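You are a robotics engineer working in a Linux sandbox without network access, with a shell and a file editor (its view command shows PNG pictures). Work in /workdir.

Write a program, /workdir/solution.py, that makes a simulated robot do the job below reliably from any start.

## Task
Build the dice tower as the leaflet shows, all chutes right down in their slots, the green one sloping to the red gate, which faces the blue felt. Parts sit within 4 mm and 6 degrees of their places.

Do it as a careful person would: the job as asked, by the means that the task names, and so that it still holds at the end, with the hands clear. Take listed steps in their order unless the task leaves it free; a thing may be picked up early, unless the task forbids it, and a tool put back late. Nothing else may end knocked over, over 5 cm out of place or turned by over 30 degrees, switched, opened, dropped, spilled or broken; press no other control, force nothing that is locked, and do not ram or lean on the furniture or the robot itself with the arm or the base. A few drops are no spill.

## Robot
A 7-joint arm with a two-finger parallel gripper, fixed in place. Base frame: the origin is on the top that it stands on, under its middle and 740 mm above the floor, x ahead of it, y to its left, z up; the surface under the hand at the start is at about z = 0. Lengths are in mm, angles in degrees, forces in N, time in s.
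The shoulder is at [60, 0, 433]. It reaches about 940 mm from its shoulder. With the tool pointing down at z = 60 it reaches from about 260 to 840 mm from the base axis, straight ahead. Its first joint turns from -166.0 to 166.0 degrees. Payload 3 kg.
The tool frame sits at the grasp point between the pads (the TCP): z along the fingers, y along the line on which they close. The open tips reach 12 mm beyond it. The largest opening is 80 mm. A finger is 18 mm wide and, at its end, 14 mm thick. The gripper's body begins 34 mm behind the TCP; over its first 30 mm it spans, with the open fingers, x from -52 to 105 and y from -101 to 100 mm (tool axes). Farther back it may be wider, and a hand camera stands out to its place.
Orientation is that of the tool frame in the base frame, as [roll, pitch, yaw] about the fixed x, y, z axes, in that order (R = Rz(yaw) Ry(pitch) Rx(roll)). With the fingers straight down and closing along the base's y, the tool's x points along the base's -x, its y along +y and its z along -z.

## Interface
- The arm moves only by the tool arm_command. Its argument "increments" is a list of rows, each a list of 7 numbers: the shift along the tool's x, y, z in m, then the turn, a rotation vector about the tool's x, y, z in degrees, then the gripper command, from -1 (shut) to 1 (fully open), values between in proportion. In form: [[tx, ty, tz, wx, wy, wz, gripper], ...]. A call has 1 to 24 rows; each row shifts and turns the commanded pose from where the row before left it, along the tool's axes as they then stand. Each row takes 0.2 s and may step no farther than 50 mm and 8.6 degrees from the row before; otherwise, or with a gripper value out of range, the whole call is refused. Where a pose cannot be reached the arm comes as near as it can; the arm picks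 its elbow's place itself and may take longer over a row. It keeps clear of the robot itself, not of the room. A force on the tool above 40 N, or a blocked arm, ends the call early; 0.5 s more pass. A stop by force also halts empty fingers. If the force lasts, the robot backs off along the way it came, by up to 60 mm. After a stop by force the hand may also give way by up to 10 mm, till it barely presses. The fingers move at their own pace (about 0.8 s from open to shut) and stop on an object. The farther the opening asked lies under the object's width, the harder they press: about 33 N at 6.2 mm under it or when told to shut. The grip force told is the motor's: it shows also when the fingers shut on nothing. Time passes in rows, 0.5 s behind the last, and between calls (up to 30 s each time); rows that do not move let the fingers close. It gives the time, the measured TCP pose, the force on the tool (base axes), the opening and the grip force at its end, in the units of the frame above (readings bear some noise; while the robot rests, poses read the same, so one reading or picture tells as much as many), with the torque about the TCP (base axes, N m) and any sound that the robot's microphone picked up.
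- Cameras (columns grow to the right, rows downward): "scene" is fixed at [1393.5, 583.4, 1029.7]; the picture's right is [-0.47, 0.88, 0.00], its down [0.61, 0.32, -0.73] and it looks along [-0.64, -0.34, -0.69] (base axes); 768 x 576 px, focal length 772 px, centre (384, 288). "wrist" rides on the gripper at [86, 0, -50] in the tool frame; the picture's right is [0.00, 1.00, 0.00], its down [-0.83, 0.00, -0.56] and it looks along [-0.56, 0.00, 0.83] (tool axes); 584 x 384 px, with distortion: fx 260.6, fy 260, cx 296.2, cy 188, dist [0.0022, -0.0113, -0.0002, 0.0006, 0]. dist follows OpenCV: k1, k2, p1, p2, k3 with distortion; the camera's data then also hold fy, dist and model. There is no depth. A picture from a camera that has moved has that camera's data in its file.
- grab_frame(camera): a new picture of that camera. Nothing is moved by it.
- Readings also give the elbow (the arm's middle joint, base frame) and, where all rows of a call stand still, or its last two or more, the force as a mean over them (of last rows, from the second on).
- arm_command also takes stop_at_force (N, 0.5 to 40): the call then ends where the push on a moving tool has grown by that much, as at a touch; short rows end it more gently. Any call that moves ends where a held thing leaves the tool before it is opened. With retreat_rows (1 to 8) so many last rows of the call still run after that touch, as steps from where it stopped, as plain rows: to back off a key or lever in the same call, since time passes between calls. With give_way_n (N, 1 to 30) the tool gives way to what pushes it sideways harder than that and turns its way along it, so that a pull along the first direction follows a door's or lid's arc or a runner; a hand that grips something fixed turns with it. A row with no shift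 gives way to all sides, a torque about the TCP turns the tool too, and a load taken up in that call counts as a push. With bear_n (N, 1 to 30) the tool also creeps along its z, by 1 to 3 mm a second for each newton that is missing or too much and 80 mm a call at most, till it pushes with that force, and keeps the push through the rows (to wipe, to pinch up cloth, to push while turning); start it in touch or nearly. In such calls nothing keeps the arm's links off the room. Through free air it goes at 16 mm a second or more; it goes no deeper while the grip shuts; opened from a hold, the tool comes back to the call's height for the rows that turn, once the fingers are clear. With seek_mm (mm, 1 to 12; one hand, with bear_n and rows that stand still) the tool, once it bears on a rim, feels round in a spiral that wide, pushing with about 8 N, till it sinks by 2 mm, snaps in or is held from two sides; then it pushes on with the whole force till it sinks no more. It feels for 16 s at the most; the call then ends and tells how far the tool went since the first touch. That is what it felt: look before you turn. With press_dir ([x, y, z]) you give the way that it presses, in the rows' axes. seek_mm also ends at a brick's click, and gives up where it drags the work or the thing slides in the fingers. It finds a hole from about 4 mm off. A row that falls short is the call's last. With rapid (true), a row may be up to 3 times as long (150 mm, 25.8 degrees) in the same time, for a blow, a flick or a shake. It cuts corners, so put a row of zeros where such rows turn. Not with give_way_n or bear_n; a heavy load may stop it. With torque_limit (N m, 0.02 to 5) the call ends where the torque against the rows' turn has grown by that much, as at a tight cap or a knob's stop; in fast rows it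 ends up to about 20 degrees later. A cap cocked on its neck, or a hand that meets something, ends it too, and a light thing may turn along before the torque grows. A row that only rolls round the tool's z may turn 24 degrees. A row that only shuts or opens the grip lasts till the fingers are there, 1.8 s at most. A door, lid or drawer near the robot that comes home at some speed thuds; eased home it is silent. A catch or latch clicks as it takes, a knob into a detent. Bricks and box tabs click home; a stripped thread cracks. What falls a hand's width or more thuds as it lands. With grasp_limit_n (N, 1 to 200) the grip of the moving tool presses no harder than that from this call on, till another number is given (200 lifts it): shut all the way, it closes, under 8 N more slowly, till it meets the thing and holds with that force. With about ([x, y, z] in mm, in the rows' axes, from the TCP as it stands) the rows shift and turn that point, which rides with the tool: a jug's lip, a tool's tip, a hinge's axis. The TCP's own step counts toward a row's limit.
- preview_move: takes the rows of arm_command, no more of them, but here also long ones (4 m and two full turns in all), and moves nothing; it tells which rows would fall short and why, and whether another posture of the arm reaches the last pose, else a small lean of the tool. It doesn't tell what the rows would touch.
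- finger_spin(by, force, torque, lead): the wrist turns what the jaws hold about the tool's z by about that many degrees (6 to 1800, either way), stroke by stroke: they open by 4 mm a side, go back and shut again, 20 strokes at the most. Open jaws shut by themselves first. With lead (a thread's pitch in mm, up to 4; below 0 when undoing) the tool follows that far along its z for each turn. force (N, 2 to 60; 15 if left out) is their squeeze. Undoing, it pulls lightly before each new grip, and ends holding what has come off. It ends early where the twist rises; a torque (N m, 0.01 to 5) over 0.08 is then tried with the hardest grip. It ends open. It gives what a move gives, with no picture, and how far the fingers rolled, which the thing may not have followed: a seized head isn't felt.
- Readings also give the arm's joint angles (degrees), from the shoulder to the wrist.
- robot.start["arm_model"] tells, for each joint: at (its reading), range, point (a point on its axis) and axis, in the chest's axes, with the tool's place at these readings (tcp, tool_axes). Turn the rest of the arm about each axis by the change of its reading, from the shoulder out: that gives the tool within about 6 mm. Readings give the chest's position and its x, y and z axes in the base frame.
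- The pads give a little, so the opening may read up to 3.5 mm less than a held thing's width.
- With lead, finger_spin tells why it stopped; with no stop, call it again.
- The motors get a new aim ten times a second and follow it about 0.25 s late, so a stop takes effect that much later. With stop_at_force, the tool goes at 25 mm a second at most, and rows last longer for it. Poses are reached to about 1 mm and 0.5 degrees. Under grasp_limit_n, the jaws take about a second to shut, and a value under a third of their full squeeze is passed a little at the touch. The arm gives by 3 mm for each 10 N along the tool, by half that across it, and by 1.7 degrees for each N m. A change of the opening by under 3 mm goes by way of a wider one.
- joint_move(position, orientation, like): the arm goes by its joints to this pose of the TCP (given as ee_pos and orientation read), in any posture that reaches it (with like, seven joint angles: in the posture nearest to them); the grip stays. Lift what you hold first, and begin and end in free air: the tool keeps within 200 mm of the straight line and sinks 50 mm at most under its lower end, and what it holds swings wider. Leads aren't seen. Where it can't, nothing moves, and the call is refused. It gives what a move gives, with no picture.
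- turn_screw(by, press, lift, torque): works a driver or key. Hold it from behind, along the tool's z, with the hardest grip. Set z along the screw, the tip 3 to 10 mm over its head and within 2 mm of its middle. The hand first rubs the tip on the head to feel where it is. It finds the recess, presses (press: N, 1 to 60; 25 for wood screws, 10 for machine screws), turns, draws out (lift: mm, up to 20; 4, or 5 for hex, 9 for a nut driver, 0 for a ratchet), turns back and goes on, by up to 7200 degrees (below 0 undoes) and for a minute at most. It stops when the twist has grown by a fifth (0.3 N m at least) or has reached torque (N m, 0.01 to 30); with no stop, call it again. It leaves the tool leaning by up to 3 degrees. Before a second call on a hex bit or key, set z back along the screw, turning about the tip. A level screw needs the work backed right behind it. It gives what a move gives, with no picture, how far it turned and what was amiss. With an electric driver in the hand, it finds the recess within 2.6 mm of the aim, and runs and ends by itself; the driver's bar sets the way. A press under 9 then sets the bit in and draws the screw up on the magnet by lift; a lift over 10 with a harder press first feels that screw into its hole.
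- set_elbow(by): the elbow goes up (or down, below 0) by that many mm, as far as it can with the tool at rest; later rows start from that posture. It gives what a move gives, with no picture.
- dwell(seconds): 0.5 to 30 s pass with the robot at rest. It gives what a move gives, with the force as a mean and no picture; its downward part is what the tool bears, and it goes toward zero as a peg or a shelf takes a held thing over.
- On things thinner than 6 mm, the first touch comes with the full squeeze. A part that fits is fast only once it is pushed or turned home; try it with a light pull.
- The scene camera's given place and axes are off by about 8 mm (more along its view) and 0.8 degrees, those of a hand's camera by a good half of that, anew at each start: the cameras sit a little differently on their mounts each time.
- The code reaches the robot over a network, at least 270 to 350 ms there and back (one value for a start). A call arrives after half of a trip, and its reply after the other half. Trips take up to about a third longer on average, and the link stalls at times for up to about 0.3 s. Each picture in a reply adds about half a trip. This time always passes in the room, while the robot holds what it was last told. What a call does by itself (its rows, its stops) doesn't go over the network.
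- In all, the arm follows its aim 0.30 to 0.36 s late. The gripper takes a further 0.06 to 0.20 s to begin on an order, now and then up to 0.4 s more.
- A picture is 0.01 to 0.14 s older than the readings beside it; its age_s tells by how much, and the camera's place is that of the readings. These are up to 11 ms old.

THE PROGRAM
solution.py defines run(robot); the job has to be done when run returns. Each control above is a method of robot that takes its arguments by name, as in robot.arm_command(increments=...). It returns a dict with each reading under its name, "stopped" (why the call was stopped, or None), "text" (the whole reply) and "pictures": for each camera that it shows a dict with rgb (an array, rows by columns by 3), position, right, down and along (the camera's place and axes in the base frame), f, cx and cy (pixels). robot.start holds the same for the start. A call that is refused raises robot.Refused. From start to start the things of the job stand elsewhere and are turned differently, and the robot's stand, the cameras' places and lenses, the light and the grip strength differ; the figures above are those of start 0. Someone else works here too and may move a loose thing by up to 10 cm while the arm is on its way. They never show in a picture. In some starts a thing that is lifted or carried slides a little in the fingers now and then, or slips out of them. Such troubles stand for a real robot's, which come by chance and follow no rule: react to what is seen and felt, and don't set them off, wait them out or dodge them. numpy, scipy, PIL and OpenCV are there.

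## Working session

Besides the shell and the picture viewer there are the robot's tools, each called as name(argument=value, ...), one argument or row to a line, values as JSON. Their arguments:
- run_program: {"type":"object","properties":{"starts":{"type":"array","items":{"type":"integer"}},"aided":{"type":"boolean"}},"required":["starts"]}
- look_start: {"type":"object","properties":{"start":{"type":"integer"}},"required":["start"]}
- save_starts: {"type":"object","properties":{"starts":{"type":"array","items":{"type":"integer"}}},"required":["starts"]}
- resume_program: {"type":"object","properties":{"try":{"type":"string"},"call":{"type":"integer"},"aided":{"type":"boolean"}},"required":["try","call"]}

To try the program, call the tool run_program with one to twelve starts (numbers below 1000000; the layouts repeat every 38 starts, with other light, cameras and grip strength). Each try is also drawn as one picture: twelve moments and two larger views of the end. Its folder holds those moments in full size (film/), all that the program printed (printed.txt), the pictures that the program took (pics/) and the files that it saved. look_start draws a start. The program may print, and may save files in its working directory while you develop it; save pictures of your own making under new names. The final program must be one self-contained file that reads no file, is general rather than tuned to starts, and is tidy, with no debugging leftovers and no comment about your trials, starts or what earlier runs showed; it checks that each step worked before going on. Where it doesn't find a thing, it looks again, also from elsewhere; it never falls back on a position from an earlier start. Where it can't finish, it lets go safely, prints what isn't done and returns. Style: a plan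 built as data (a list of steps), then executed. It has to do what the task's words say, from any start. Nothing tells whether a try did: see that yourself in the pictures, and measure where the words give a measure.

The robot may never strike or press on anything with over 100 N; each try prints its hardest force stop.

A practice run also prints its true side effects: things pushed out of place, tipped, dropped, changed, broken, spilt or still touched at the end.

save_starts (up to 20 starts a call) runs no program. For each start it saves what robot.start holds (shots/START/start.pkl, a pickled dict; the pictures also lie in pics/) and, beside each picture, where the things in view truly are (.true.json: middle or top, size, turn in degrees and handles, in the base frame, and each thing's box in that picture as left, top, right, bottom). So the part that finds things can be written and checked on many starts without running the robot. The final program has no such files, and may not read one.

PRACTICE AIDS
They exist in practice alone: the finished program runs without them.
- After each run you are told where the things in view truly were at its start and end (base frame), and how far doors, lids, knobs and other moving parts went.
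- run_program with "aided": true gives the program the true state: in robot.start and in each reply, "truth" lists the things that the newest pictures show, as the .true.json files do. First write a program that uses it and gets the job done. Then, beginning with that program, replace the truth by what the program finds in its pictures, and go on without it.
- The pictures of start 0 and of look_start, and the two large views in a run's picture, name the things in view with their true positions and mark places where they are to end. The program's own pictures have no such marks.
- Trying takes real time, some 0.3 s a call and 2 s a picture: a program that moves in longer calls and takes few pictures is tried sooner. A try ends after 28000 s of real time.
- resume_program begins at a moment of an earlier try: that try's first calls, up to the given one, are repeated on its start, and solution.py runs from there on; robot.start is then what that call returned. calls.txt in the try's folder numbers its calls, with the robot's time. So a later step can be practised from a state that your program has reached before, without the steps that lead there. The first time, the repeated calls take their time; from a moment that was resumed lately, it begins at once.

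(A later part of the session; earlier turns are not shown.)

```bash
cd /workdir && cat src/a_* src/b_* src/c_*
```

```text
"""Builds the dice tower: side walls, three chutes, end walls, crown.

Lengths are in mm, angles in degrees, forces in N. Poses are 4 x 4 matrices in the base frame.
"""
import contextlib
import copy
import itertools
from collections import namedtuple

import cv2
import numpy as np
from scipy.optimize import least_squares
from scipy.sparse.csgraph import dijkstra
from scipy.spatial.transform import Rotation

# ------------------------------------------------------------------------------------ poses

X, Y, Z = np.eye(3)


def shift(x=0.0, y=0.0, z=0.0):
    pose = np.eye(4)
    pose[:3, 3] = x, y, z
    return pose


def spin(axis, angle):
    """Rotation matrices about a coordinate axis (0, 1 or 2), for any array of angles."""
    angle = np.radians(angle)
    out = np.zeros(np.shape(angle) + (3, 3))
    i, j = (axis + 1) % 3, (axis + 2) % 3
    out[..., axis, axis] = 1
    out[..., i, i] = out[..., j, j] = np.cos(angle)
    out[..., j, i] = np.sin(angle)
    out[..., i, j] = -np.sin(angle)
    return out


def frame(rotation, position=(0, 0, 0)):
    """The pose of a rotation and a position; either may be many."""
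    pose = np.zeros(np.broadcast_shapes(np.shape(rotation)[:-2], np.shape(position)[:-1]) + (4, 4))
    pose[..., :3, :3], pose[..., :3, 3], pose[..., 3, 3] = rotation, position, 1
    return pose


def rx(angle):
    return frame(spin(0, angle))


def ry(angle):
    return frame(spin(1, angle))


def rz(angle):
    return frame(spin(2, angle))


def inv(pose):
    return frame(pose[:3, :3].T, -pose[:3, :3].T @ pose[:3, 3])


def apply(pose, points):
    return np.asarray(points, float) @ pose[:3, :3].T + pose[:3, 3]


def twist(vector):
    """The pose of a shift (first three numbers) and a rotation vector (last three)."""
    return frame(Rotation.from_rotvec(vector[..., 3:], degrees=True).as_matrix(), vector[..., :3])


def untwist(pose):
    return np.r_[pose[:3, 3], Rotation.from_matrix(pose[:3, :3]).as_rotvec(degrees=True)]


def gap(a, b):
    """Distance and angle between two poses."""
    d = untwist(inv(a) @ b)
    return np.linalg.norm(d[:3]), np.linalg.norm(d[3:])


def between(a, b, share):
    return a @ twist(untwist(inv(a) @ b) * share)


def heading(vector):
    return np.degrees(np.arctan2(vector[1], vector[0]))


def level(pose, height=0.0):
    """The nearest pose that stands upright at a height."""
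    return shift(*pose[:2, 3], height) @ rz(heading(pose[:3, 0]))


def wrap(angle):
    return (angle + 180) % 360 - 180


def unit(vector):
    return vector / np.maximum(np.linalg.norm(vector, axis=-1, keepdims=True), 1e-9)


# ---------------------------------------------------------------------------------- the arm

SHOULDER = np.array([60.0, 0.0, 433.0])
UPPER_ARM = np.array([82.5, 0.0, 316.0])
FOREARM = np.array([-82.5, 0.0, 384.0])
WRIST_TO_TCP = np.array([-88.0, 0.0, 207.0])
JOINT_AXES = (2, 1, 2, 1, 2, 1, 2)
LOW = np.array([-164.0, -99, -164, 27, -164, -33, -209])
HIGH = np.array([164.0, 99, 164, 174, 164, 179, 119])

Links = namedtuple("Links", "shoulder upper elbow fore wrist tool")

# Balls (x, y, z, radius) that cover the links, each in the frame of its link.
BALLS = Links(*(np.array(balls, float) for balls in (
    [[0, 70, 0, 65], [0, -70, 0, 65]],
    [[0, 0, 130, 66], [10, 0, 210, 66], [82, 55, 316, 62], [82, -55, 316, 62]],
    [[-60, 0, 70, 64], [-82, 0, 140, 60]],
    [[0, 40, -170, 50], [0, 78, -90, 42], [0, 75, 0, 54], [0, 0, 0, 56]],
    [[-88, 0, 35, 48], [-88, 0, -5, 50], [-88, 0, -45, 48], [-44, 0, 0, 50]],
    [[0, y, z, r] for y in range(-84, 85, 21) for z, r in ((-53, 19), (-75, 22), (-98, 24))]
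    + [[-41, y, z, 13] for y in (-7, 7) for z in (-57, -77)]
    + [[92, 0, -66, 20], [65, 0, -85, 10], [42, 0, -93, 10], [0, 0, -137, 47],
       [-18, -68, -137, 26], [18, -68, -137, 26], [0, 75, -127, 14]])))


def chain(q):
    """Rotation and origin of each link for joint angles (n, 7)."""
    turns = [spin(axis, q[:, i]) for i, axis in enumerate(JOINT_AXES)]
    upper = turns[0] @ turns[1] @ turns[2]
    fore = upper @ turns[3]
    wrist = fore @ turns[4] @ turns[5]
    shoulder_at = np.tile(SHOULDER, (len(q), 1))
    elbow_at = shoulder_at + upper @ UPPER_ARM
    wrist_at = elbow_at + fore @ FOREARM
    return Links((turns[0], shoulder_at), (upper, shoulder_at), (fore, elbow_at), (fore @ turns[4], wrist_at),
                 (wrist, wrist_at), (wrist @ turns[6], wrist_at + wrist @ WRIST_TO_TCP))


def tool_pose(q):
    rotation, position = chain(np.array([q], float)).tool
    return frame(rotation[0], position[0])


def postures(pose, step=4.0):
    """Joint angles (n, 7) that reach a tool pose, sampled along the last joint."""
    q7 = np.arange(LOW[6], HIGH[6], step)
    wrist = pose[:3, :3] @ spin(2, -q7)
    back = np.einsum("nji,nj->ni", wrist, SHOULDER - pose[:3, 3] + wrist @ WRIST_TO_TCP)
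    a, b = np.linalg.norm(UPPER_ARM), np.linalg.norm(FOREARM)
    cosine = ((back ** 2).sum(1) - a * a - b * b) / (2 * a * b)
    bend = np.degrees(np.arctan2(UPPER_ARM[0], UPPER_ARM[2]) - np.arctan2(FOREARM[0], FOREARM[2]))
    q4 = bend + np.degrees(np.arccos(np.clip(cosine, -1, 1)))
    u = -FOREARM - spin(1, -q4) @ UPPER_ARM
    sine = -back[:, 1] / u[:, 0]
    keep = (np.abs(cosine) < 1) & (np.abs(sine) < 1)
    q7, q4, wrist, back, u, sine = (v[keep] for v in (q7, q4, wrist, back, u, sine))
    found = []
    for q5 in (np.degrees(np.arcsin(sine)), wrap(180 - np.degrees(np.arcsin(sine)))):
        q6 = np.degrees(np.arctan2(u[:, 0] * np.cos(np.radians(q5)), u[:, 2]) - np.arctan2(back[:, 0], back[:, 2]))
        q6 = wrap(q6 - 73) + 73
        upper = wrist @ spin(1, -q6) @ spin(2, -q5) @ spin(1, -q4)
        q1 = np.degrees(np.arctan2(upper[:, 1, 2], upper[:, 0, 2]))
        q2 = np.degrees(np.arccos(np.clip(upper[:, 2, 2], -1, 1)))
        q3 = np.degrees(np.arctan2(upper[:, 2, 1], -upper[:, 2, 0]))
        found.append(np.stack([q1, q2, q3, q4, q5, q6, q7], 1))
        found.append(np.stack([wrap(q1 + 180), -q2, wrap(q3 + 180), q4, q5, q6, q7], 1))
    found = np.concatenate(found)
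    return found[joint_room(found) > 0]


def joint_room(q):
    return np.minimum(q - LOW, HIGH - q).min(-1)


def track(q, pose, rounds=6):
    """Moves postures (n, 7) to a nearby tool pose, or one each, by the least joint motion; also tells which arrive."""
    q = np.array(q, float)
    for _ in range(rounds):
        rotation, at = np.broadcast_to(np.eye(3), (len(q), 3, 3)), np.broadcast_to(SHOULDER, (len(q), 3))
        axes, points = [], []
        for i, axis in enumerate(JOINT_AXES):
            axes.append(rotation[:, :, axis])
            points.append(at)
            rotation = rotation @ spin(axis, q[:, i])
            at = at + rotation @ {2: UPPER_ARM, 3: FOREARM, 5: WRIST_TO_TCP}.get(i, np.zeros(3))
        axes, points = np.stack(axes, 2), np.stack(points, 2)
        jacobian = np.concatenate([np.cross(axes, at[:, :, None] - points, axis=1) / 300, axes], 1)
        miss = np.concatenate([(pose[..., :3, 3] - at) / 300,
                               Rotation.from_matrix(pose[..., :3, :3] @ rotation.transpose(0, 2, 1)).as_rotvec()], 1)
        if np.abs(miss).max() < 1e-3:
            break
        gain = np.linalg.solve(jacobian @ jacobian.transpose(0, 2, 1) + 1e-4 * np.eye(6), miss[..., None])
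        q += np.clip(np.degrees((jacobian.transpose(0, 2, 1) @ gain)[..., 0]), -20, 20)
    return q, np.abs(miss).max(1) < 4e-3


def place_balls(link, balls):
    """Balls (k, 4) of a link at each of its places: (n, k, 4)."""
    rotation, at = link
    centres = np.einsum("nij,kj->nki", rotation, balls[:, :3]) + at[:, None]
    return np.dstack([centres, np.broadcast_to(balls[:, 3], centres.shape[:2])])


def ball_clearance(first, second):
    """Least distance between two sets of balls (n, k, 4)."""
    apart = np.linalg.norm(first[:, :, None, :3] - second[:, None, :, :3], axis=3)
    return (apart - first[:, :, None, 3] - second[:, None, :, 3]).min((1, 2))


def box_clearance(balls, boxes):
    """Least distance of balls (n, k, 4) from boxes, each a pose and half sizes."""
    least = np.full(len(balls), 500.0)
    for pose, half in boxes:
        beyond = np.abs((balls[..., :3] - pose[:3, 3]) @ pose[:3, :3]) - half
        distance = np.linalg.norm(np.maximum(beyond, 0), axis=2) + np.minimum(beyond.max(2), 0)
        least = np.minimum(least, (distance - balls[..., 3]).min(1))
    return least


# ------------------------------------------------------------------------- motion planning

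TABLE = (shift(0, 0, -500), np.array([3000.0, 3000, 500]))
STAND = [(shift(-30, 50, 50), np.array([175.0, 175, 50])), (shift(-160, 175, 800), np.array([45.0, 45, 800]))]
COLUMN = (shift(45, 0, 250), np.array([85.0, 75, 250]))
NO_LOAD = np.zeros((0, 4))


def finger_balls(opening):
    """Balls that cover the fingers; the first two are their tips."""
    return np.array([[0, side * (opening / 2 + out), z, radius]
                     for out, z, radius in ((7, 2, 10), (14, -14, 11), (18, -28, 11)) for side in (-1, 1)], float)


def hand_clearance(tool, boxes, load):
    """Least room between the surroundings and the hand with its load, for tool rotations and positions."""
    return box_clearance(place_balls(tool, np.r_[BALLS.tool, load]), boxes + [TABLE, COLUMN] + STAND)


def arm_clearance(links, boxes, load):
    """Least room between the arm's links and the surroundings, each other, the hand and its load."""
    shoulder, upper, elbow, fore, wrist = map(place_balls, links[:-1], BALLS)
    arm = np.hstack([upper, elbow, fore])
    return np.min([box_clearance(arm, boxes + [TABLE] + STAND), box_clearance(wrist, boxes + [TABLE, COLUMN] + STAND),
                   ball_clearance(place_balls(links.tool, np.r_[BALLS.tool, load]), arm[:, :-2]) + 15,
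                   ball_clearance(fore, shoulder), links.elbow[1][:, 2] - 330], 0)


def clearance(q, boxes, load):
    links = chain(q)
    return np.minimum(arm_clearance(links, boxes, load), hand_clearance(links.tool, boxes, load))


def room_at(poses, boxes, load):
    poses = np.array(poses)
    return hand_clearance((poses[:, :3, :3], poses[:, :3, 3]), boxes, load).min()


def subdivide(path, mm, degrees):
    """The poses along a path at steps no larger than those given, without the first."""
    out = []
    for a, b in zip(path, path[1:]):
        distance, angle = gap(a, b)
        count = max(1, int(np.ceil(max(distance / mm, angle / degrees))))
        out += [between(a, b, (i + 1) / count) for i in range(count)]
    return out


def rate(q, path, boxes, load):
    """How comfortably postures (n, 7) at a path's start get along it: 1 is easy, below 0 is not at all."""
    poses = [path[0]] + subdivide(path, 35, 10)
    ease = np.full(len(q), min(1.0, room_at(poses, boxes, load) / 6))
    for pose in poses:
        live = ease > 0
        if not live.any():
            break
        q = q.copy()
        moved, arrived = track(q[live], pose)
        arrived &= np.abs(moved - q[live]).max(1) < 30
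        q[live] = moved
        here = np.minimum((joint_room(moved) - 1) / 18, (arm_clearance(chain(moved), boxes, load) - 10) / 20)
        ease[live] = np.minimum(ease[live], np.where(arrived, here, -1))
    return ease


def worth(ease):
    """Ease counts for much where it is scarce, and for little where there is enough."""
    return np.minimum(ease, 0.5) + 0.15 * ease


def usable_postures(path, boxes, load, step=4.0):
    """The postures in which a path can be begun, with the ease of each and a cost for how twisted it is."""
    q = postures(path[0], step)
    q = q[np.abs(q[:, 4]) < 125]
    ease = rate(q, path, boxes, load)
    q, ease = q[ease > 0], ease[ease > 0]
    return q, ease, (q[:, 2] ** 2 + q[:, 4] ** 2) / 300 ** 2


def best_posture(paths, boxes, near, load, step=4.0):
    """Of some paths, the handiest one from a given posture: its worth, its index and the posture to begin it in."""
    options = [(-np.inf, None, None)]
    for index, path in enumerate(paths):
        q, ease, strain = usable_postures(path, boxes, load, step)
        options += zip(worth(ease) - strain - np.linalg.norm(q - near, axis=1) / 900, itertools.repeat(index), q)
    return max(options, key=lambda option: option[0])


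def stopovers(start, goal, count):
    """Postures that may serve on the way between two others: above either, and scattered in between."""
    rng = np.random.default_rng(count)
    ends = []
    for q in (start, goal):
        pose = tool_pose(q)
        inward = unit((SHOULDER - pose[:3, 3]) * [1, 1, 0]) * np.clip((np.hypot(*pose[:2, 3]) - 500) / 300, -0.5, 1)
        lifted = [q]
        for height in (40, 90, 150, 220):
            moved, arrived = track([lifted[-1]], shift(*height * (Z + inward)) @ pose)
            lifted.append(moved[0] if arrived[0] else lifted[-1])
        ends.append(np.array(lifted[1:]))
    a, b = (end[rng.integers(0, 4, count)] for end in ends)
    share = rng.uniform(0, 1, (count, 1))
    blend = a + (b - a) * share
    scattered = blend + rng.normal(0, 1, (count, 7)) * np.linspace(0, count / 4, count)[:, None]
    on_line = chain(a).tool[1] * (1 - share) + chain(b).tool[1] * share
    near_line, _ = track(blend, frame(chain(blend).tool[0], on_line + rng.normal(0, (70, 70, 30), (count, 3))))
    return np.concatenate([*ends, scattered, near_line])


def route(start, goal, boxes, load, margin, risk=None):
    """Postures that lead from one posture to another by straight joint paths, or None.

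    The tool's way is kept short; it counts for more where a function of its position gives a risk.
    """
    for count in (0, 60, 140)[bool(risk):]:
        nodes = stopovers(start, goal, count) if count else np.zeros((0, 7))
        nodes = np.r_[[start, goal], nodes[joint_room(nodes) > 3]]
        room = clearance(nodes, boxes, load)
        keep = (room > np.minimum(margin, room[:2].min() + 5)) | (np.arange(len(nodes)) < 2)
        nodes, allowed = nodes[keep], np.minimum(margin, room[keep] - 3)
        at = chain(nodes).tool[1]
        midway = chain(((nodes[:, None] + nodes) / 2).reshape(-1, 7)).tool[1].reshape(len(nodes), -1, 3)
        length = np.linalg.norm(midway - at, axis=2) * (1 + (risk(midway) + risk(at)) / 2 if risk else 1)
        cost = 0.5 + np.linalg.norm(nodes[:, None] - nodes, axis=2) / 150 + (length + length.T) / 200
        share, checked = np.linspace(0, 1, 40), set()
        for _ in range(400):
            total, before = dijkstra(cost, indices=1, return_predecessors=True)
            if np.isinf(total[0]):
                break
            way = [0]
            while way[-1] != 1:
                way.append(before[way[-1]])
            for i, j in set(zip(way, way[1:])) - checked:
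                need = np.minimum(margin, np.minimum(allowed[i] + 100 * share, allowed[j] + 100 * share[::-1]))
                if (clearance(nodes[i] + (nodes[j] - nodes[i]) * share[:, None], boxes, load) < need).any():
                    cost[i, j] = cost[j, i] = np.inf
                    break
                checked.add((i, j))
            else:
                return list(nodes[way[1:]])
    return None


def short_legs(start, goal):
    """Splits a straight joint path till the tool stays close to a straight line on each piece."""
    share = np.linspace(0, 1, 15)[:, None]
    at = chain(start + (goal - start) * share).tool[1]
    bow = np.linalg.norm(at - at[0] - (at[-1] - at[0]) * share, axis=1).max()
    if bow < 130 and at[:, 2].min() > min(at[0, 2], at[-1, 2]) - 25:
        return [goal]
    middle = (start + goal) / 2
    return short_legs(start, middle) + short_legs(middle, goal)
```

```bash
cd /workdir && cat src/d_* src/e_*
```

```text
# ---------------------------------------------------------------------------------- the kit


def encloses(rings, points):
    """Which points (n, 2) lie within the first of some polygons and in none of the others."""
    a, b = np.concatenate(rings), np.concatenate([np.roll(ring, -1, 0) for ring in rings])
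    u, v = points[:, :1], points[:, 1:]
    slope = (b[:, 0] - a[:, 0]) / np.where(a[:, 1] == b[:, 1], 1, b[:, 1] - a[:, 1])
    return (((a[:, 1] > v) != (b[:, 1] > v)) & (u < a[:, 0] + (v - a[:, 1]) * slope)).sum(1) % 2 == 1


class Shape:
    """A solid made of prisms: its faces, which hide things, and points along its edges."""

    def __init__(self, *prisms, step=3.0):
        self.prisms, self.faces, samples = prisms, [], []
        for rings, pose, low, high, drawn in prisms:
            rings = [np.array(ring, float) for ring in rings]
            axis = pose[:3, 2]

            def lift(ring, height):
                return apply(pose, np.c_[ring, np.full(len(ring), height)])

            self.faces += [([lift(r, low) for r in rings], -axis), ([lift(r, high) for r in rings], axis)]
            for index, ring in enumerate(rings):
                along = np.roll(ring, -1, 0) - ring
                area = (ring[:, 0] * along[:, 1] - ring[:, 1] * along[:, 0]).sum()
                sense = np.sign(area) * (1 if index == 0 else -1)
                out = unit(np.c_[along[:, 1], -along[:, 0], np.zeros(len(ring))]) @ pose[:3, :3].T * sense
                bottom, top = lift(ring, low), lift(ring, high)
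                for i in range(len(ring)):
                    j = (i + 1) % len(ring)
                    self.faces.append(([np.array([bottom[i], bottom[j], top[j], top[i]])], out[i]))
                    convex = np.cross(out[i], out[j]) @ axis * sense * np.linalg.det(pose[:3, :3]) > 0.5
                    for kind, a, b, other in (("low", bottom[i], bottom[j], -axis), ("high", top[i], top[j], axis),
                                              ("rib" if convex else "fold", bottom[j], top[j], out[j])):
                        length = np.linalg.norm(b - a)
                        if kind in drawn and length > 3:
                            count = max(2, round((length - 1.5) / step))
                            samples += [(a + unit(b - a) * (0.75 + (k + 0.5) * (length - 1.5) / count), unit(b - a),
                                         out[i], other) for k in range(count)]
        self.points, self.tangents, self.first_normal, self.second_normal = \
            np.array(samples, float).reshape(-1, 4, 3).transpose(1, 0, 2)
        corners = np.concatenate([rings[0] for rings, _ in self.faces])
        self.middle, self.half = (corners.max(0) + corners.min(0)) / 2, np.ptp(corners, axis=0) / 2

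    def hides(self, eye, points):
        """Which points the solid hides from an eye, all in the solid's frame."""
        rays = points - eye
        reach = np.linalg.norm(rays, axis=1)
        along = np.clip(((self.middle - eye) * rays).sum(1) / reach ** 2, 0, 1)
        near = np.flatnonzero(np.linalg.norm(eye + rays * along[:, None] - self.middle, axis=1)
                              < np.linalg.norm(self.half))
        hidden = np.zeros(len(points), bool)
        for rings, normal in self.faces if len(near) else ():
            height = (eye - rings[0][0]) @ normal
            if height <= 0:
                continue
            depth = (rings[0][0] - points[near]) @ normal
            behind = near[depth > 0.05]
            if not len(behind):
                continue
            hits = eye + rays[behind] * (height / (height + depth[depth > 0.05]))[:, None]
            plane = np.delete(np.arange(3), np.abs(normal).argmax())
            hidden[behind] |= encloses([ring[:, plane] for ring in rings], hits[:, plane])
        return hidden

    def contains(self, points):
        inside = np.zeros(len(points), bool)
        near = np.flatnonzero((np.abs(points - self.middle) <= self.half).all(1))
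        for rings, pose, low, high, _ in self.prisms if len(near) else ():
            local = apply(inv(pose), points[near])
            inside[near] |= (local[:, 2] >= low) & (local[:, 2] <= high) & encloses(rings, local[:, :2])
        return inside


def oblong(x0, x1, y0, y1):
    return [(x0, y0), (x1, y0), (x1, y1), (x0, y1)]


def slab(outline, low, high, *holes, drawn=("high",)):
    return [outline, *holes], np.eye(4), low, high, drawn


def inset(ring, depth):
    ring = np.array(ring, float)
    after = unit(np.roll(ring, -1, 0) - ring)
    before = np.roll(after, 1, 0)
    sense = np.sign((ring[:, 0] * np.roll(ring[:, 1], -1) - ring[:, 1] * np.roll(ring[:, 0], -1)).sum())
    return ring + depth * sense * (before + after)[:, ::-1] * [-1, 1] / (1 + (before * after).sum(1))[:, None]


def plate(outline, *holes):
    """An upright plate, x along its width and z up from its foot; rounded edges make it look a little smaller."""
    return [inset(outline, 0.45), *holes], rx(90), -2.35, 2.35, ("low", "high", "rib")


def tee(width, foot_width, foot, height):
    w, f = width / 2, foot_width / 2
    return [(-w, height), (-w, foot), (-f, foot), (-f, 0), (f, 0), (f, foot), (w, foot), (w, height)]


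WALL_HEIGHT, TAB, SKIRT = 174.0, 20.0, 10.0
WALL_OFFSET = 30.8                         # from the tower's axis to the middle of each wall
TOWER = shift(-55, 0, 8)                   # foot of the tower in the base's frame; x points to the felt
FELT = oblong(-10.2, 99.1, -44.1, 44.1)
SLOT_WIDTH = 5.7
# The sloping slots of a side wall: x and z of the blind end, and the side that they open to.
SLOTS = {"low": (-0.6, 50.0, -1), "middle": (6.1, 101.9, 1), "top": (-6.1, 143.0, -1)}


def slot_frame(name):
    """The blind end of a slot in its wall's frame: z up the slot, x across the wall's thickness."""
    x, z, side = SLOTS[name]
    return shift(x, 0, z) @ ry(45 * side) @ rz(90)


def slot_outline(name):
    """Corners of a slot from its lower lip to the top of its lead-in."""
    x, z, side = SLOTS[name]
    half, run = SLOT_WIDTH / 2 * np.sqrt(0.5), 28 - side * x
    return [(28 * side, z + run - 2 * half), (x + side * half, z - half), (x - side * half, z + half),
            (22 * side, z + run - 6 + 2 * half), (28 * side, z + run + 2 * half + 2)]


def side_wall_outline():
    corners = tee(56, 40, TAB, WALL_HEIGHT)
    return (corners[:1] + slot_outline("top")[::-1] + slot_outline("low")[::-1] + corners[1:7]
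            + slot_outline("middle") + corners[7:])


def base_shape():
    cx, w = TOWER[0, 3], 3.15
    slots = [oblong(cx - 20.5, cx + 20.5, s * WALL_OFFSET - w, s * WALL_OFFSET + w) for s in (-1, 1)]
    slots += [oblong(cx + s * WALL_OFFSET - w, cx + s * WALL_OFFSET + w, -25.5, 25.5) for s in (-1, 1)]
    return Shape(slab(oblong(-104.7, 104.7, -49.7, 49.7), 0, 27.5, FELT, *slots), slab(FELT, 0, 10, drawn=()), step=4)


def crown_shape():
    spans = ((-38.7, -27.6), (-12.8, 12.8), (27.6, 38.7))
    outline = oblong(-38.7, 38.7, -38.7, 38.7)
    merlons = [slab(oblong(*sx, *sy), 20, 29.8, drawn=("high", "rib"))
               for sx, sy in itertools.product(spans, spans) if not sx == sy == spans[1]]
    return Shape(slab(outline, SKIRT, 19.8, oblong(-27.6, 27.6, -27.6, 27.6), drawn=("low", "rib")),
                 slab(outline, 0, SKIRT, oblong(-34, 34, -34, 34), drawn=("low", "rib")), *merlons, step=4)


GATE = [(-17, 20.5), (17, 20.5)] + [(17 * np.cos(a), 46 + 17 * np.sin(a)) for a in np.linspace(0, np.pi, 9)]
SIDE_WALL = Shape(plate(side_wall_outline()))
RED_WALL = Shape(plate(tee(66, 50, TAB, WALL_HEIGHT), GATE))
BLUE_WALL = Shape(plate(tee(66, 50, TAB, WALL_HEIGHT)))
LONG_CHUTE = Shape(plate(tee(74, 55, 34, 68)), step=2)
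SHORT_CHUTE = Shape(plate(tee(74, 55, 14, 41)), step=2)
BASE = base_shape()
CROWN = crown_shape()
TRAY_FLOOR = 8.4
TRAY = (slab(oblong(-125, 125, -130, 130), 0, 12, oblong(-120, 120, -125, 125)),
        slab(oblong(-120, 120, -125, 125), 0, TRAY_FLOOR, drawn=()))
CHUTE_TRAY = Shape(*TRAY, slab(oblong(19, 91, -78, 88), 8, 18), slab(oblong(-87, -23, -78, 18), 8, 26), step=8)
WALL_TRAY = Shape(*TRAY, slab(oblong(-92, -18, -78, 18), 8, 26), step=8)
BOARD = shift(0, -96, 0) @ rx(-27)          # the leaflet's sheet in the leaflet's frame
LEAFLET = Shape(([oblong(-210, 210, 0, 297)], BOARD @ rx(90), -3, 0, ("high",)), step=12)


# --------------------------------------------------------------------------------- pictures

MOUNT = shift(86.1, 0, -50.2) @ ry(-34.2) @ rz(90)      # the wrist camera's nominal place on the tool


def ramp(value, low, high):
    return np.clip((value - low) / (high - low), 0, 1)


def log_colour(rgb):
    """Log brightness, and log red and blue against green."""
    logs = np.log(cv2.GaussianBlur(rgb, (0, 0), 0.7) + 6)
    return np.stack([logs.mean(2), logs[..., 0] - logs[..., 1], logs[..., 2] - logs[..., 1]], 2)


def table_colour(rgb):
    colour = log_colour(rgb).reshape(-1, 3)
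    warm = colour[:, 1] - colour[:, 2]
    bright = colour[:, 0] > np.percentile(colour[:, 0], 30)
    return np.median(colour[bright & (warm > 0.28) & (warm < 0.7)], 0)


class Picture:
    """A picture with its camera. `tool` is the tool's pose, for pictures from the wrist."""

    def __init__(self, data, correction, q, opening, on_wrist, white=None):
        self.rgb = np.asarray(data["rgb"], np.float32)
        axes = Rotation.from_matrix(np.array([data["right"], data["down"], data["along"]]).T).as_matrix()
        self.given = frame(axes, data["position"])
        self.correction, self.q, self.opening = correction, q, opening
        self.tool = self.given @ inv(MOUNT) if on_wrist else None
        self.focal = np.array([data["f"], data.get("fy", data["f"])])
        self.centre = np.array([data["cx"], data["cy"]]) - 0.5
        self.lens = data.get("dist", np.zeros(5))
        self.white = table_colour(self.rgb) if white is None else white
        self.free = self.unobstructed()
        self.maps = None

    @property
    def pose(self):
        return self.given @ self.correction

    def project(self, points):
        local = (points - self.pose[:3, 3]) @ self.pose[:3, :3]
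        x, y = (np.clip(local[..., i] / np.maximum(local[..., 2], 1), -2, 2) for i in (0, 1))
        k1, k2, p1, p2, k3 = self.lens
        r2 = x * x + y * y
        scale = 1 + r2 * (k1 + r2 * (k2 + r2 * k3))
        bent = np.stack([x * scale + 2 * p1 * x * y + p2 * (r2 + 2 * x * x),
                         y * scale + p1 * (r2 + 2 * y * y) + 2 * p2 * x * y], -1)
        return np.where(local[..., 2:] > 1, bent * self.focal + self.centre, -99)

    def unobstructed(self):
        """1 where the picture shows the room, 0 on the robot and along the border."""
        free = np.zeros(self.rgb.shape[:2], np.uint8)
        free[3:-3, 3:-3] = 1
        if self.tool is not None:
            for side, sections in itertools.product((-1, 1), (((10, -1, 15), (-11, -1, 15)),
                                                               ((-9, 4, 16), (-27, 10, 28), (-45, 10, 28)))):
                corners = [(x, side * (self.opening / 2 + y), z) for z, *ys in sections for y in ys for x in (-11, 11)]
                hull = cv2.convexHull(self.project(apply(self.tool, corners)).round().astype(np.int32))
                cv2.fillConvexPoly(free, hull, 0)
            return free
        links = chain(np.array([self.q]))
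        balls = np.vstack([place_balls(link, own)[0] for link, own in zip(links, BALLS)]
                          + [place_balls(links.tool, finger_balls(self.opening))[0]]
                          + [(*SHOULDER[:2], z, 80) for z in range(150, 500, 70)])
        depths = np.maximum((balls[:, :3] - self.pose[:3, 3]) @ self.pose[:3, 2], 50)
        for at, radius in zip(self.project(balls[:, :3]), (balls[:, 3] + 18) * self.focal[0] / depths):
            cv2.circle(free, tuple(int(v) for v in at), int(radius), 0, -1)
        return free

    def block(self, points):
        """Leaves the area that some points span out of all searches."""
        ahead = points[(points - self.pose[:3, 3]) @ self.pose[:3, 2] > 30]
        if len(ahead) > 2:
            cv2.fillConvexPoly(self.free, cv2.convexHull(self.project(ahead).astype(np.int32)), 0)

    def index(self, pixels):
        height, width = self.free.shape
        return (np.clip(pixels[..., 1] + 0.5, 0, height - 1).astype(int),
                np.clip(pixels[..., 0] + 0.5, 0, width - 1).astype(int))

    def colours(self):
        """How well each pixel fits each name in COLOURS, judged against the table's wood."""
        if self.maps is None:
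            light, red, blue = np.moveaxis(log_colour(self.rgb) - self.white + [0, 0.16, -0.25], 2, 0)
            neutral = 1 - ramp(np.abs(red - blue), 0.2, 0.32)
            maps = {"blue": ramp(blue - red, 0.3, 0.5), "green": ramp(np.minimum(-red, 0.1 - blue), 0.1, 0.25),
                    "yellow": ramp(-blue, 0.45, 0.65) * ramp(red, -0.1, 0.05) * (1 - ramp(red, 0.4, 0.55)),
                    "red": ramp(red + 0.4 * blue, 0.3, 0.5)}
            neutral = neutral * (1 - maps["green"])
            maps["wood"] = ramp(red - blue, 0.16, 0.3) * (1 - maps["yellow"]) * (1 - maps["red"])
            maps["brown"] = maps["wood"] * ramp(red, 0.17, 0.24)
            maps["table"] = maps["wood"] - maps["brown"]
            maps["sand"] = ramp(-red, -0.135, -0.105) * ramp(red, 0, 0.04) * ramp(-blue, 0.03, 0.1) * (1 - maps["yellow"])
            around = cv2.blur(light, (25, 25))
            maps["grey"] = neutral * (1 - ramp(light, -0.25, 0.05))
            maps["white"] = neutral * ramp(light, -0.35, 0.05)
            maps["stone"] = neutral * np.maximum(ramp(light, -0.3, 0), ramp(light - around, 0.05, 0.25))
            maps["dark"] = ramp(cv2.blur(light, (11, 11)) - light, 0.02, 0.2)
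            maps["ground"] = np.maximum(maps["wood"], maps["grey"] * ramp(blue - red, 0.02, 0.08))
            self.maps = np.stack([maps[name] for name in COLOURS]).astype(np.float32)
        return self.maps


# ------------------------------------------------------------- finding things by their colours

COLOURS = ("blue", "green", "yellow", "red", "wood", "brown", "table", "sand", "grey", "white", "stone", "dark", "ground")


def grid(xs, ys, zs):
    return np.array(list(itertools.product(*(np.atleast_1d(v) for v in (xs, ys, zs)))), float)


def border(x, y, z, count=5):
    """Points round a rectangle of given half sizes."""
    share = np.linspace(-0.85, 0.85, count)
    return np.r_[grid(share * x, (-y, y), z), grid((-x, x), share * y, z)]


class Sign:
    """How a thing looks: groups of (colour, weight, points). A weight below 0 speaks against it there.

    The very first point, with its colour, is the key that picks the places worth trying.
    """

    def __init__(self, *groups, turns=360):
        self.turns = turns
        self.points = np.concatenate([points for _, _, points in groups])
        self.colours = np.concatenate([[COLOURS.index(name)] * len(points) for name, _, points in groups])
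        self.weights = np.concatenate([[weight / len(points)] * len(points) for _, weight, points in groups])
< truncated lines 297-309 >
...0.3))
            out.append(agreement @ np.abs(self.weights) / np.abs(self.weights).sum())
        return np.concatenate(out)

    def clues(self, pictures, around, radius, step, heights):
        """Points on a grid round a place, and for each picture how strongly it shows the key colour there."""
        offsets = np.arange(-radius, radius + 1, step)
        cells = grid(around[0] + offsets, around[1] + offsets, heights)
        maps = [cv2.dilate(picture.colours()[self.colours[0]], np.ones((5, 5))) * picture.free for picture in pictures]
        return cells, np.array([shown[picture.index(picture.project(cells))] for shown, picture in zip(maps, pictures)])

    def spot(self, pictures, around, radius, levels=(0.0,), step=10.0):
        """The upright pose within a radius of a place that fits the pictures best, and how well."""
        cells, strength = self.clues(pictures, around, radius, step, levels[0] + self.points[0, 2])
        cells = cells[strength.max(0) > 0.5]
        if not len(cells):
            return None, 0.0
        turns = spin(2, np.arange(0, self.turns, 7.5))
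        poses = frame(turns, cells[::1 + len(cells) // 1500, None] - turns @ self.points[0]).reshape(-1, 4, 4)
        rng = np.random.default_rng(0)
        for spread in (0.6, 0.35, 0.2, 0.1):
            best = poses[np.argsort(-self.match(poses, pictures))[:40]]
            poses = np.repeat(best, 25, 0) @ twist(rng.normal(0, spread, (25 * len(best), 6)) * [step, step, 0, 0, 0, 7.5])
            poses[:, 2, 3] = rng.choice(levels, len(poses))
            poses = np.r_[best, poses]
        quality = self.match(poses, pictures)
        return poses[quality.argmax()], quality.max()

    def seek(self, pictures, around, radius, stances):
        """Like spot, for a thing that may lie in any way; the stances are the likeliest."""
        cells, strength = self.clues(pictures, around, radius, 8.0, (4, 18, 32, 50, 75, 100))
        cells = cells[(strength > 0.5).sum(0) >= min(2, len(pictures))]
        if not len(cells):
            return None, 0.0
        rng, count = np.random.default_rng(0), 40000
        body = self.points[self.weights > 0]
        lean = rng.normal(0, 1, (count, 6)) * rng.choice((4, 12, 90), (count, 1)) * [0, 0, 0, 1, 1, 0]
        poses = frame(spin(2, rng.uniform(0, 360, count)), rng.choice(cells, count)) @ twist(lean) @ rng.choice(stances, count)
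        poses = poses @ frame(np.eye(3), -rng.choice(body, count))
        for spread in 7 * 0.8 ** np.arange(12):
            lowest = (poses[:, 2, :3] @ body.T).min(1) + poses[:, 2, 3]
            poses[:, 2, 3] += np.clip(lowest, 2, 40) - lowest
            quality = self.match(poses, pictures)
            best = poses[np.argsort(-quality)[:int(20 + 25 * spread)]]
            moves = twist(rng.normal(0, spread, (20 * len(best), 6)) * rng.choice((0.2, 1), (20 * len(best), 6)))
            poses = np.r_[best, np.repeat(best, 20, 0) @ shift(*body.mean(0)) @ moves @ shift(*-body.mean(0))]
        return best[0], quality.max()


def span(half, count):
    return np.linspace(-half, half, count)


def on_board(xs, heights):
    return apply(BOARD, grid(xs, 0, heights))


SIGNS = {
    "leaflet": Sign(("blue", 1, on_board((130, 102, 158), (68, 46, 90))),
                    ("white", 2, np.r_[on_board(span(200, 9), (6, 287)), on_board((-203, 203), span(130, 7) + 148)]),
                    ("white", 1, on_board(span(180, 6), span(110, 4) + 148)),
                    ("yellow", 0.3, on_board(55 + span(8, 2), 68 + span(10, 2))),
                    ("white", -2, np.r_[on_board(span(200, 7), 312), on_board((-224, 224), span(130, 6) + 148)]),
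                    ("wood", 1, grid(span(200, 9), -108, 0))),
    "base": Sign(("blue", 3, grid((45, 1, 23, 67, 89), (0, -34, -17, 17, 34), 10)),
                 ("brown", 2, np.r_[border(42, 45, 28), grid(span(15, 2), span(15, 2), 28)] + TOWER[:3, 3] * X),
                 ("wood", 1, np.r_[grid(45 + span(50, 6), (-48, 48), 28), grid(103, span(40, 4), 28)]),
                 ("dark", 1, np.r_[grid(span(15, 4), (-31, 31), 27), grid((-31, 31), span(20, 4), 27)] - 55 * X),
                 ("table", 1.5, border(116, 61, 14, 7))),
    "chute tray": Sign(("green", 1.5, grid((55, 27, 41, 69, 83), 75, (58, 48, 68))),
                       ("yellow", 2, grid(55 + span(30, 5), (5, -65), (30, 42))),
                       ("wood", 1, grid(55 + span(22, 3), (40, -30), 18)),
                       ("grey", 1.5, border(108, 113, 8)), ("wood", 1.5, border(136, 141, 4))),
    "wall tray": Sign(("red", 2, grid((-55, -81, -29), -65, (100, 80, 155, 175))),
                      ("blue", 1.5, grid(-55 + span(26, 4), 5, (100, 155, 165, 175))),
                      ("grey", 1.5, border(108, 113, 8)), ("wood", 1.5, border(136, 141, 4))),
    "crown": Sign(("stone", 3, np.r_[grid(33.5, 0, 27), border(33.5, 33.5, 27, 7), grid((-33, 33), (-33, 33), 29)]),
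                  ("stone", -1.5, grid(span(13, 3), span(13, 3), 16)),
                  ("stone", -2, border(51, 51, 16)), ("ground", 1, border(58, 58, 8)), turns=90),
}


def silhouette(shape, colour):
    """The sign of a part seen from any side: its colour within its outline, and none of that just outside."""
    if shape is CROWN:
        return Sign((colour, 2, np.r_[border(36, 36, 5), border(33, 33, 16), border(33, 33, 26, 3)]),
                    (colour, -1, np.r_[border(52, 52, 15), grid(span(10, 2), span(10, 2), 15)]))
    edge = np.flatnonzero(shape.points[:, 1] > 2)
    edge = edge[::len(edge) // 36]
    rim, out = shape.points[edge] * [1, 0, 1], shape.first_normal[edge]
    face = grid(span(shape.half[0] - 10, 3), 0, shape.middle[2] + span(shape.half[2] - 10, 5))
    inside, outside = np.r_[face, rim - 3 * out], rim + 3 * out
    return Sign((colour, 1, inside[shape.contains(inside)]), (colour, -1, outside[~shape.contains(outside)]))


# ---------------------------------------------------------------- measuring things by their edges


class Thing:
    """A solid in the room. While it is held, its pose is given in the tool's frame."""

    def __init__(self, name, shape, pose=None, held=False):
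        self.name, self.shape, self.pose, self.held = name, shape, pose, held

    def seen_at(self, picture):
        if not self.held:
            return self.pose
        return (tool_pose(picture.q) if picture.tool is None else picture.tool) @ self.pose

    def box(self, margin=0.0):
        return self.pose @ shift(*self.shape.middle), self.shape.half + margin


Edges = namedtuple("Edges", "offsets strengths by_thing by_camera pixels normals")


def find_edges(picture, thing, others, pivot, reach):
    """Looks across a thing's visible edges for steps in colour, up to `reach` pixels to either side."""
    shape, pose, camera = thing.shape, thing.seen_at(picture), picture.pose
    eye = apply(inv(pose), camera[:3, 3])
    sight = unit(eye - shape.points)
    facing = np.stack([(sight * shape.first_normal).sum(1), (sight * shape.second_normal).sum(1)])
    points = apply(pose, shape.points)
    pixels = picture.project(points)
    tangents = picture.project(points + shape.tangents @ pose[:3, :3].T * 0.5) - pixels
    scale = picture.focal[0] / np.linalg.norm(eye - shape.points, axis=1)
    sliver = (facing.min(0) > 0) & (facing.min(0) * 5 * scale < 2)
    keep = np.flatnonzero((facing.max(0) > 0) & ~sliver & (picture.free[picture.index(pixels)] > 0)
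                          & (np.linalg.norm(tangents, axis=1) > 0.12 * scale))
    for other in [thing] + [o for o in others if o is not thing and o.pose is not None]:
        to_other = inv(other.seen_at(picture))
        keep = keep[~other.shape.hides(apply(to_other, camera[:3, 3]), apply(to_other, points[keep]))]
    if not len(keep):
        return None
    points, pixels, tangents = points[keep], pixels[keep], unit(tangents[keep])
    normals = np.c_[-tangents[:, 1], tangents[:, 0]]

    across = np.arange(-reach - 1, reach + 1.01, 0.5)
    at = (pixels[:, None, None] + across[:, None, None] * normals[:, None, None]
          + np.array([-1.2, 0, 1.2])[:, None] * tangents[:, None, None]).astype(np.float32)
    flat = at.reshape(len(keep), -1, 2)
    profile = cv2.remap(picture.rgb, flat[..., 0], flat[..., 1], cv2.INTER_CUBIC, borderMode=cv2.BORDER_REPLICATE)
    profile = profile.reshape(len(keep), len(across), 3, 3).mean(2)
    step = np.linalg.norm(profile[:, 2:] - profile[:, :-2], axis=2)
    before, here, after = step[:, :-2], step[:, 1:-1], step[:, 2:]
    offsets = across[2:-2] + 0.25 * (before - after) / np.minimum(before - 2 * here + after, -1e-6)
    contrast = here / (profile[:, 2:-2].mean(2) + 40)
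    strengths = contrast ** 2 / (contrast ** 2 + 0.07 ** 2) * ((here >= before) & (here > after))
    strengths *= picture.free[picture.index(at[:, 2:-2, 1])]
    order = np.argsort(-strengths, axis=1)[:, :int(2 + reach / 2)]
    offsets, strengths = np.take_along_axis(offsets, order, 1), np.take_along_axis(strengths, order, 1)

    local = apply(inv(camera), points)
    slope = np.c_[normals * picture.focal, -(normals * picture.focal * local[:, :2]).sum(1) / local[:, 2]] / local[:, 2:]
    own = slope @ camera[:3, :3].T @ pose[:3, :3]
    return Edges(np.where(strengths > 0, offsets, 99), strengths,
                 np.c_[own, np.radians(np.cross(shape.points[keep] - pivot, own))],
                 -np.c_[slope, np.radians(np.cross(local, slope))], pixels, normals)


def gather(pictures, thing, others, pivot, reach):
    found = [e for e in (find_edges(p, thing, others, pivot, reach) for p in pictures) if e is not None]
    return Edges(*map(np.concatenate, zip(*found))) if found else None


def agreement(edges, moves, width):
    """How well the steps found agree with edges moved by so many pixels (rows: proposals)."""
    table = np.arange(-64, 64.01, 0.25)
    value = (edges.strengths[:, None] * np.exp(-0.5 * ((table[:, None] - edges.offsets[:, None]) / width) ** 2)).max(2)
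    column = np.clip((moves + 64.125) * 4, 0, len(table) - 1).astype(int)
    return value[np.arange(len(value)), column].mean(1)


def search(edges, doubt):
    """The change of pose, within the doubt about it, that lays most edges on steps."""
    rng = np.random.default_rng(0)
    pick = rng.permutation(len(edges.offsets))[:500]
    edges = Edges(*(field[pick] for field in edges))
    tries = np.r_[np.zeros((1, 6)), rng.normal(0, 1.2, (5000, 6))]
    size = np.sqrt(np.mean((edges.by_thing * doubt) ** 2, 0)) + 1e-6
    for width in (2.2, 1.5, 1.0, 0.7, 0.6):
        value = agreement(edges, tries * doubt @ edges.by_thing.T, width) - 0.002 * (tries ** 2).sum(1)
        best = tries[np.argsort(-value)[:40]]
        tries = np.r_[best, np.repeat(best, 50, 0) + rng.normal(0, 1, (2000, 6)) * np.minimum(0.5, 0.5 * width / size)]
    return best[0] * doubt


def nearest_steps(edges, moves, width):
    """For each edge point: the miss to its likeliest step, and the weight that it deserves."""
    miss = edges.offsets - moves[:, None]
    weight = edges.strengths / (1 + (miss / width) ** 2) ** 2
    best = weight.argmax(1)[:, None]
    return np.take_along_axis(miss, best, 1)[:, 0], np.take_along_axis(weight, best, 1)[:, 0]


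Fit = namedtuple("Fit", "quality count moved spread")


def fit(pictures, thing, others, doubt, pivot=(0, 0, 0)):
    """Moves a thing to where its edges are seen; `doubt` is how far off it may be along and round its axes."""
    doubt, pivot = np.array(doubt, float) + 1e-4, np.array(pivot, float)
    start, total = thing.pose @ shift(*pivot), np.zeros(6)
    edges = gather(pictures, thing, others, pivot, 2)
    if edges is None:
        return Fit(0.0, 0, total, doubt)
    reach = np.percentile(np.linalg.norm(edges.by_thing * doubt, axis=1), 90) * 2.5
    for rounds in ((min(reach, 40), 6) if reach > 12 else (reach,) if reach > 1.5 else ()):
        edges = gather(pictures, thing, others, pivot, int(rounds + 2))
        if edges is not None:
            total += search(edges, doubt * min(1, rounds / reach))
            thing.pose = start @ twist(total) @ shift(*-pivot)
    for width in (1.2, 0.8):
        edges = gather(pictures, thing, others, pivot, 4)
        if edges is None:
            return Fit(0.0, 0, total, doubt)
        change = np.zeros(6)
        for _ in range(8):
            miss, weight = nearest_steps(edges, edges.by_thing @ change, width)
            information = edges.by_thing.T * weight @ edges.by_thing + np.diag(doubt ** -2)
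            change += np.linalg.solve(information, edges.by_thing.T @ (weight * miss) - (total + change) / doubt ** 2)
        total += change
        thing.pose = start @ twist(total) @ shift(*-pivot)
    quality = agreement(edges, (edges.by_thing @ change)[None], 0.8)[0]
    return Fit(quality, len(miss), total, np.sqrt(np.diag(np.linalg.inv(information))))


def best_fit(pictures, thing, poses, others, doubts, pivot=(0, 0, 0)):
    """Fits a thing from each of some poses, once for each doubt; gives the best pose reached and its quality."""
    results = []
    for pose in poses:
        trial = Thing(thing.name, thing.shape, pose, thing.held)
        quality = [fit(pictures, trial, others, doubt, pivot).quality for doubt in doubts][-1]
        results.append((trial.pose, quality))
    return max(results, key=lambda result: result[1])


def calibrate(pictures, thing, correction):
    """Finds the camera's true place on its mount, together with a thing that stands on the table."""
    doubt = np.array([6, 6, 9, 0.6, 0.6, 0.6, 30, 30, 0.02, 0.005, 0.005, 10])
    rough = []
    for picture in pictures:
        single = Thing(thing.name, thing.shape, thing.pose)
        fit([picture], single, [], (7, 7, 7, 0.4, 0.4, 2))
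        rough.append(inv(picture.pose) @ single.pose)

    def mismatch(x):
        place = thing.pose @ twist(x[6:])
        return np.r_[np.concatenate([untwist(inv(place) @ p.given @ twist(x[:6]) @ seen) * [1, 1, 1, 2, 2, 2]
                                     for p, seen in zip(pictures, rough)]), 0.5 * x / doubt]

    x = least_squares(mismatch, np.zeros(12), loss="soft_l1").x
    correction[:] = twist(x[:6])
    thing.pose = thing.pose @ shift(x[6], x[7]) @ rz(x[11])
    for width in (2.0, 1.2, 0.8, 0.8):
        edges = gather(pictures, thing, [], np.zeros(3), 5)
        slopes = np.c_[edges.by_camera, edges.by_thing]
        known, change = np.r_[untwist(correction), np.zeros(6)], np.zeros(12)
        for _ in range(8):
            miss, weight = nearest_steps(edges, slopes @ change, width)
            change += np.linalg.solve(slopes.T * weight @ slopes + np.diag(doubt ** -2),
                                      slopes.T @ (weight * miss) - (known + change) / doubt ** 2)
        correction[:] = correction @ twist(change[:6])
        thing.pose = thing.pose @ shift(*change[6:8]) @ rz(change[11])
    return [fit([p], Thing(thing.name, thing.shape, thing.pose), [], np.zeros(6)).quality for p in pictures]
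```

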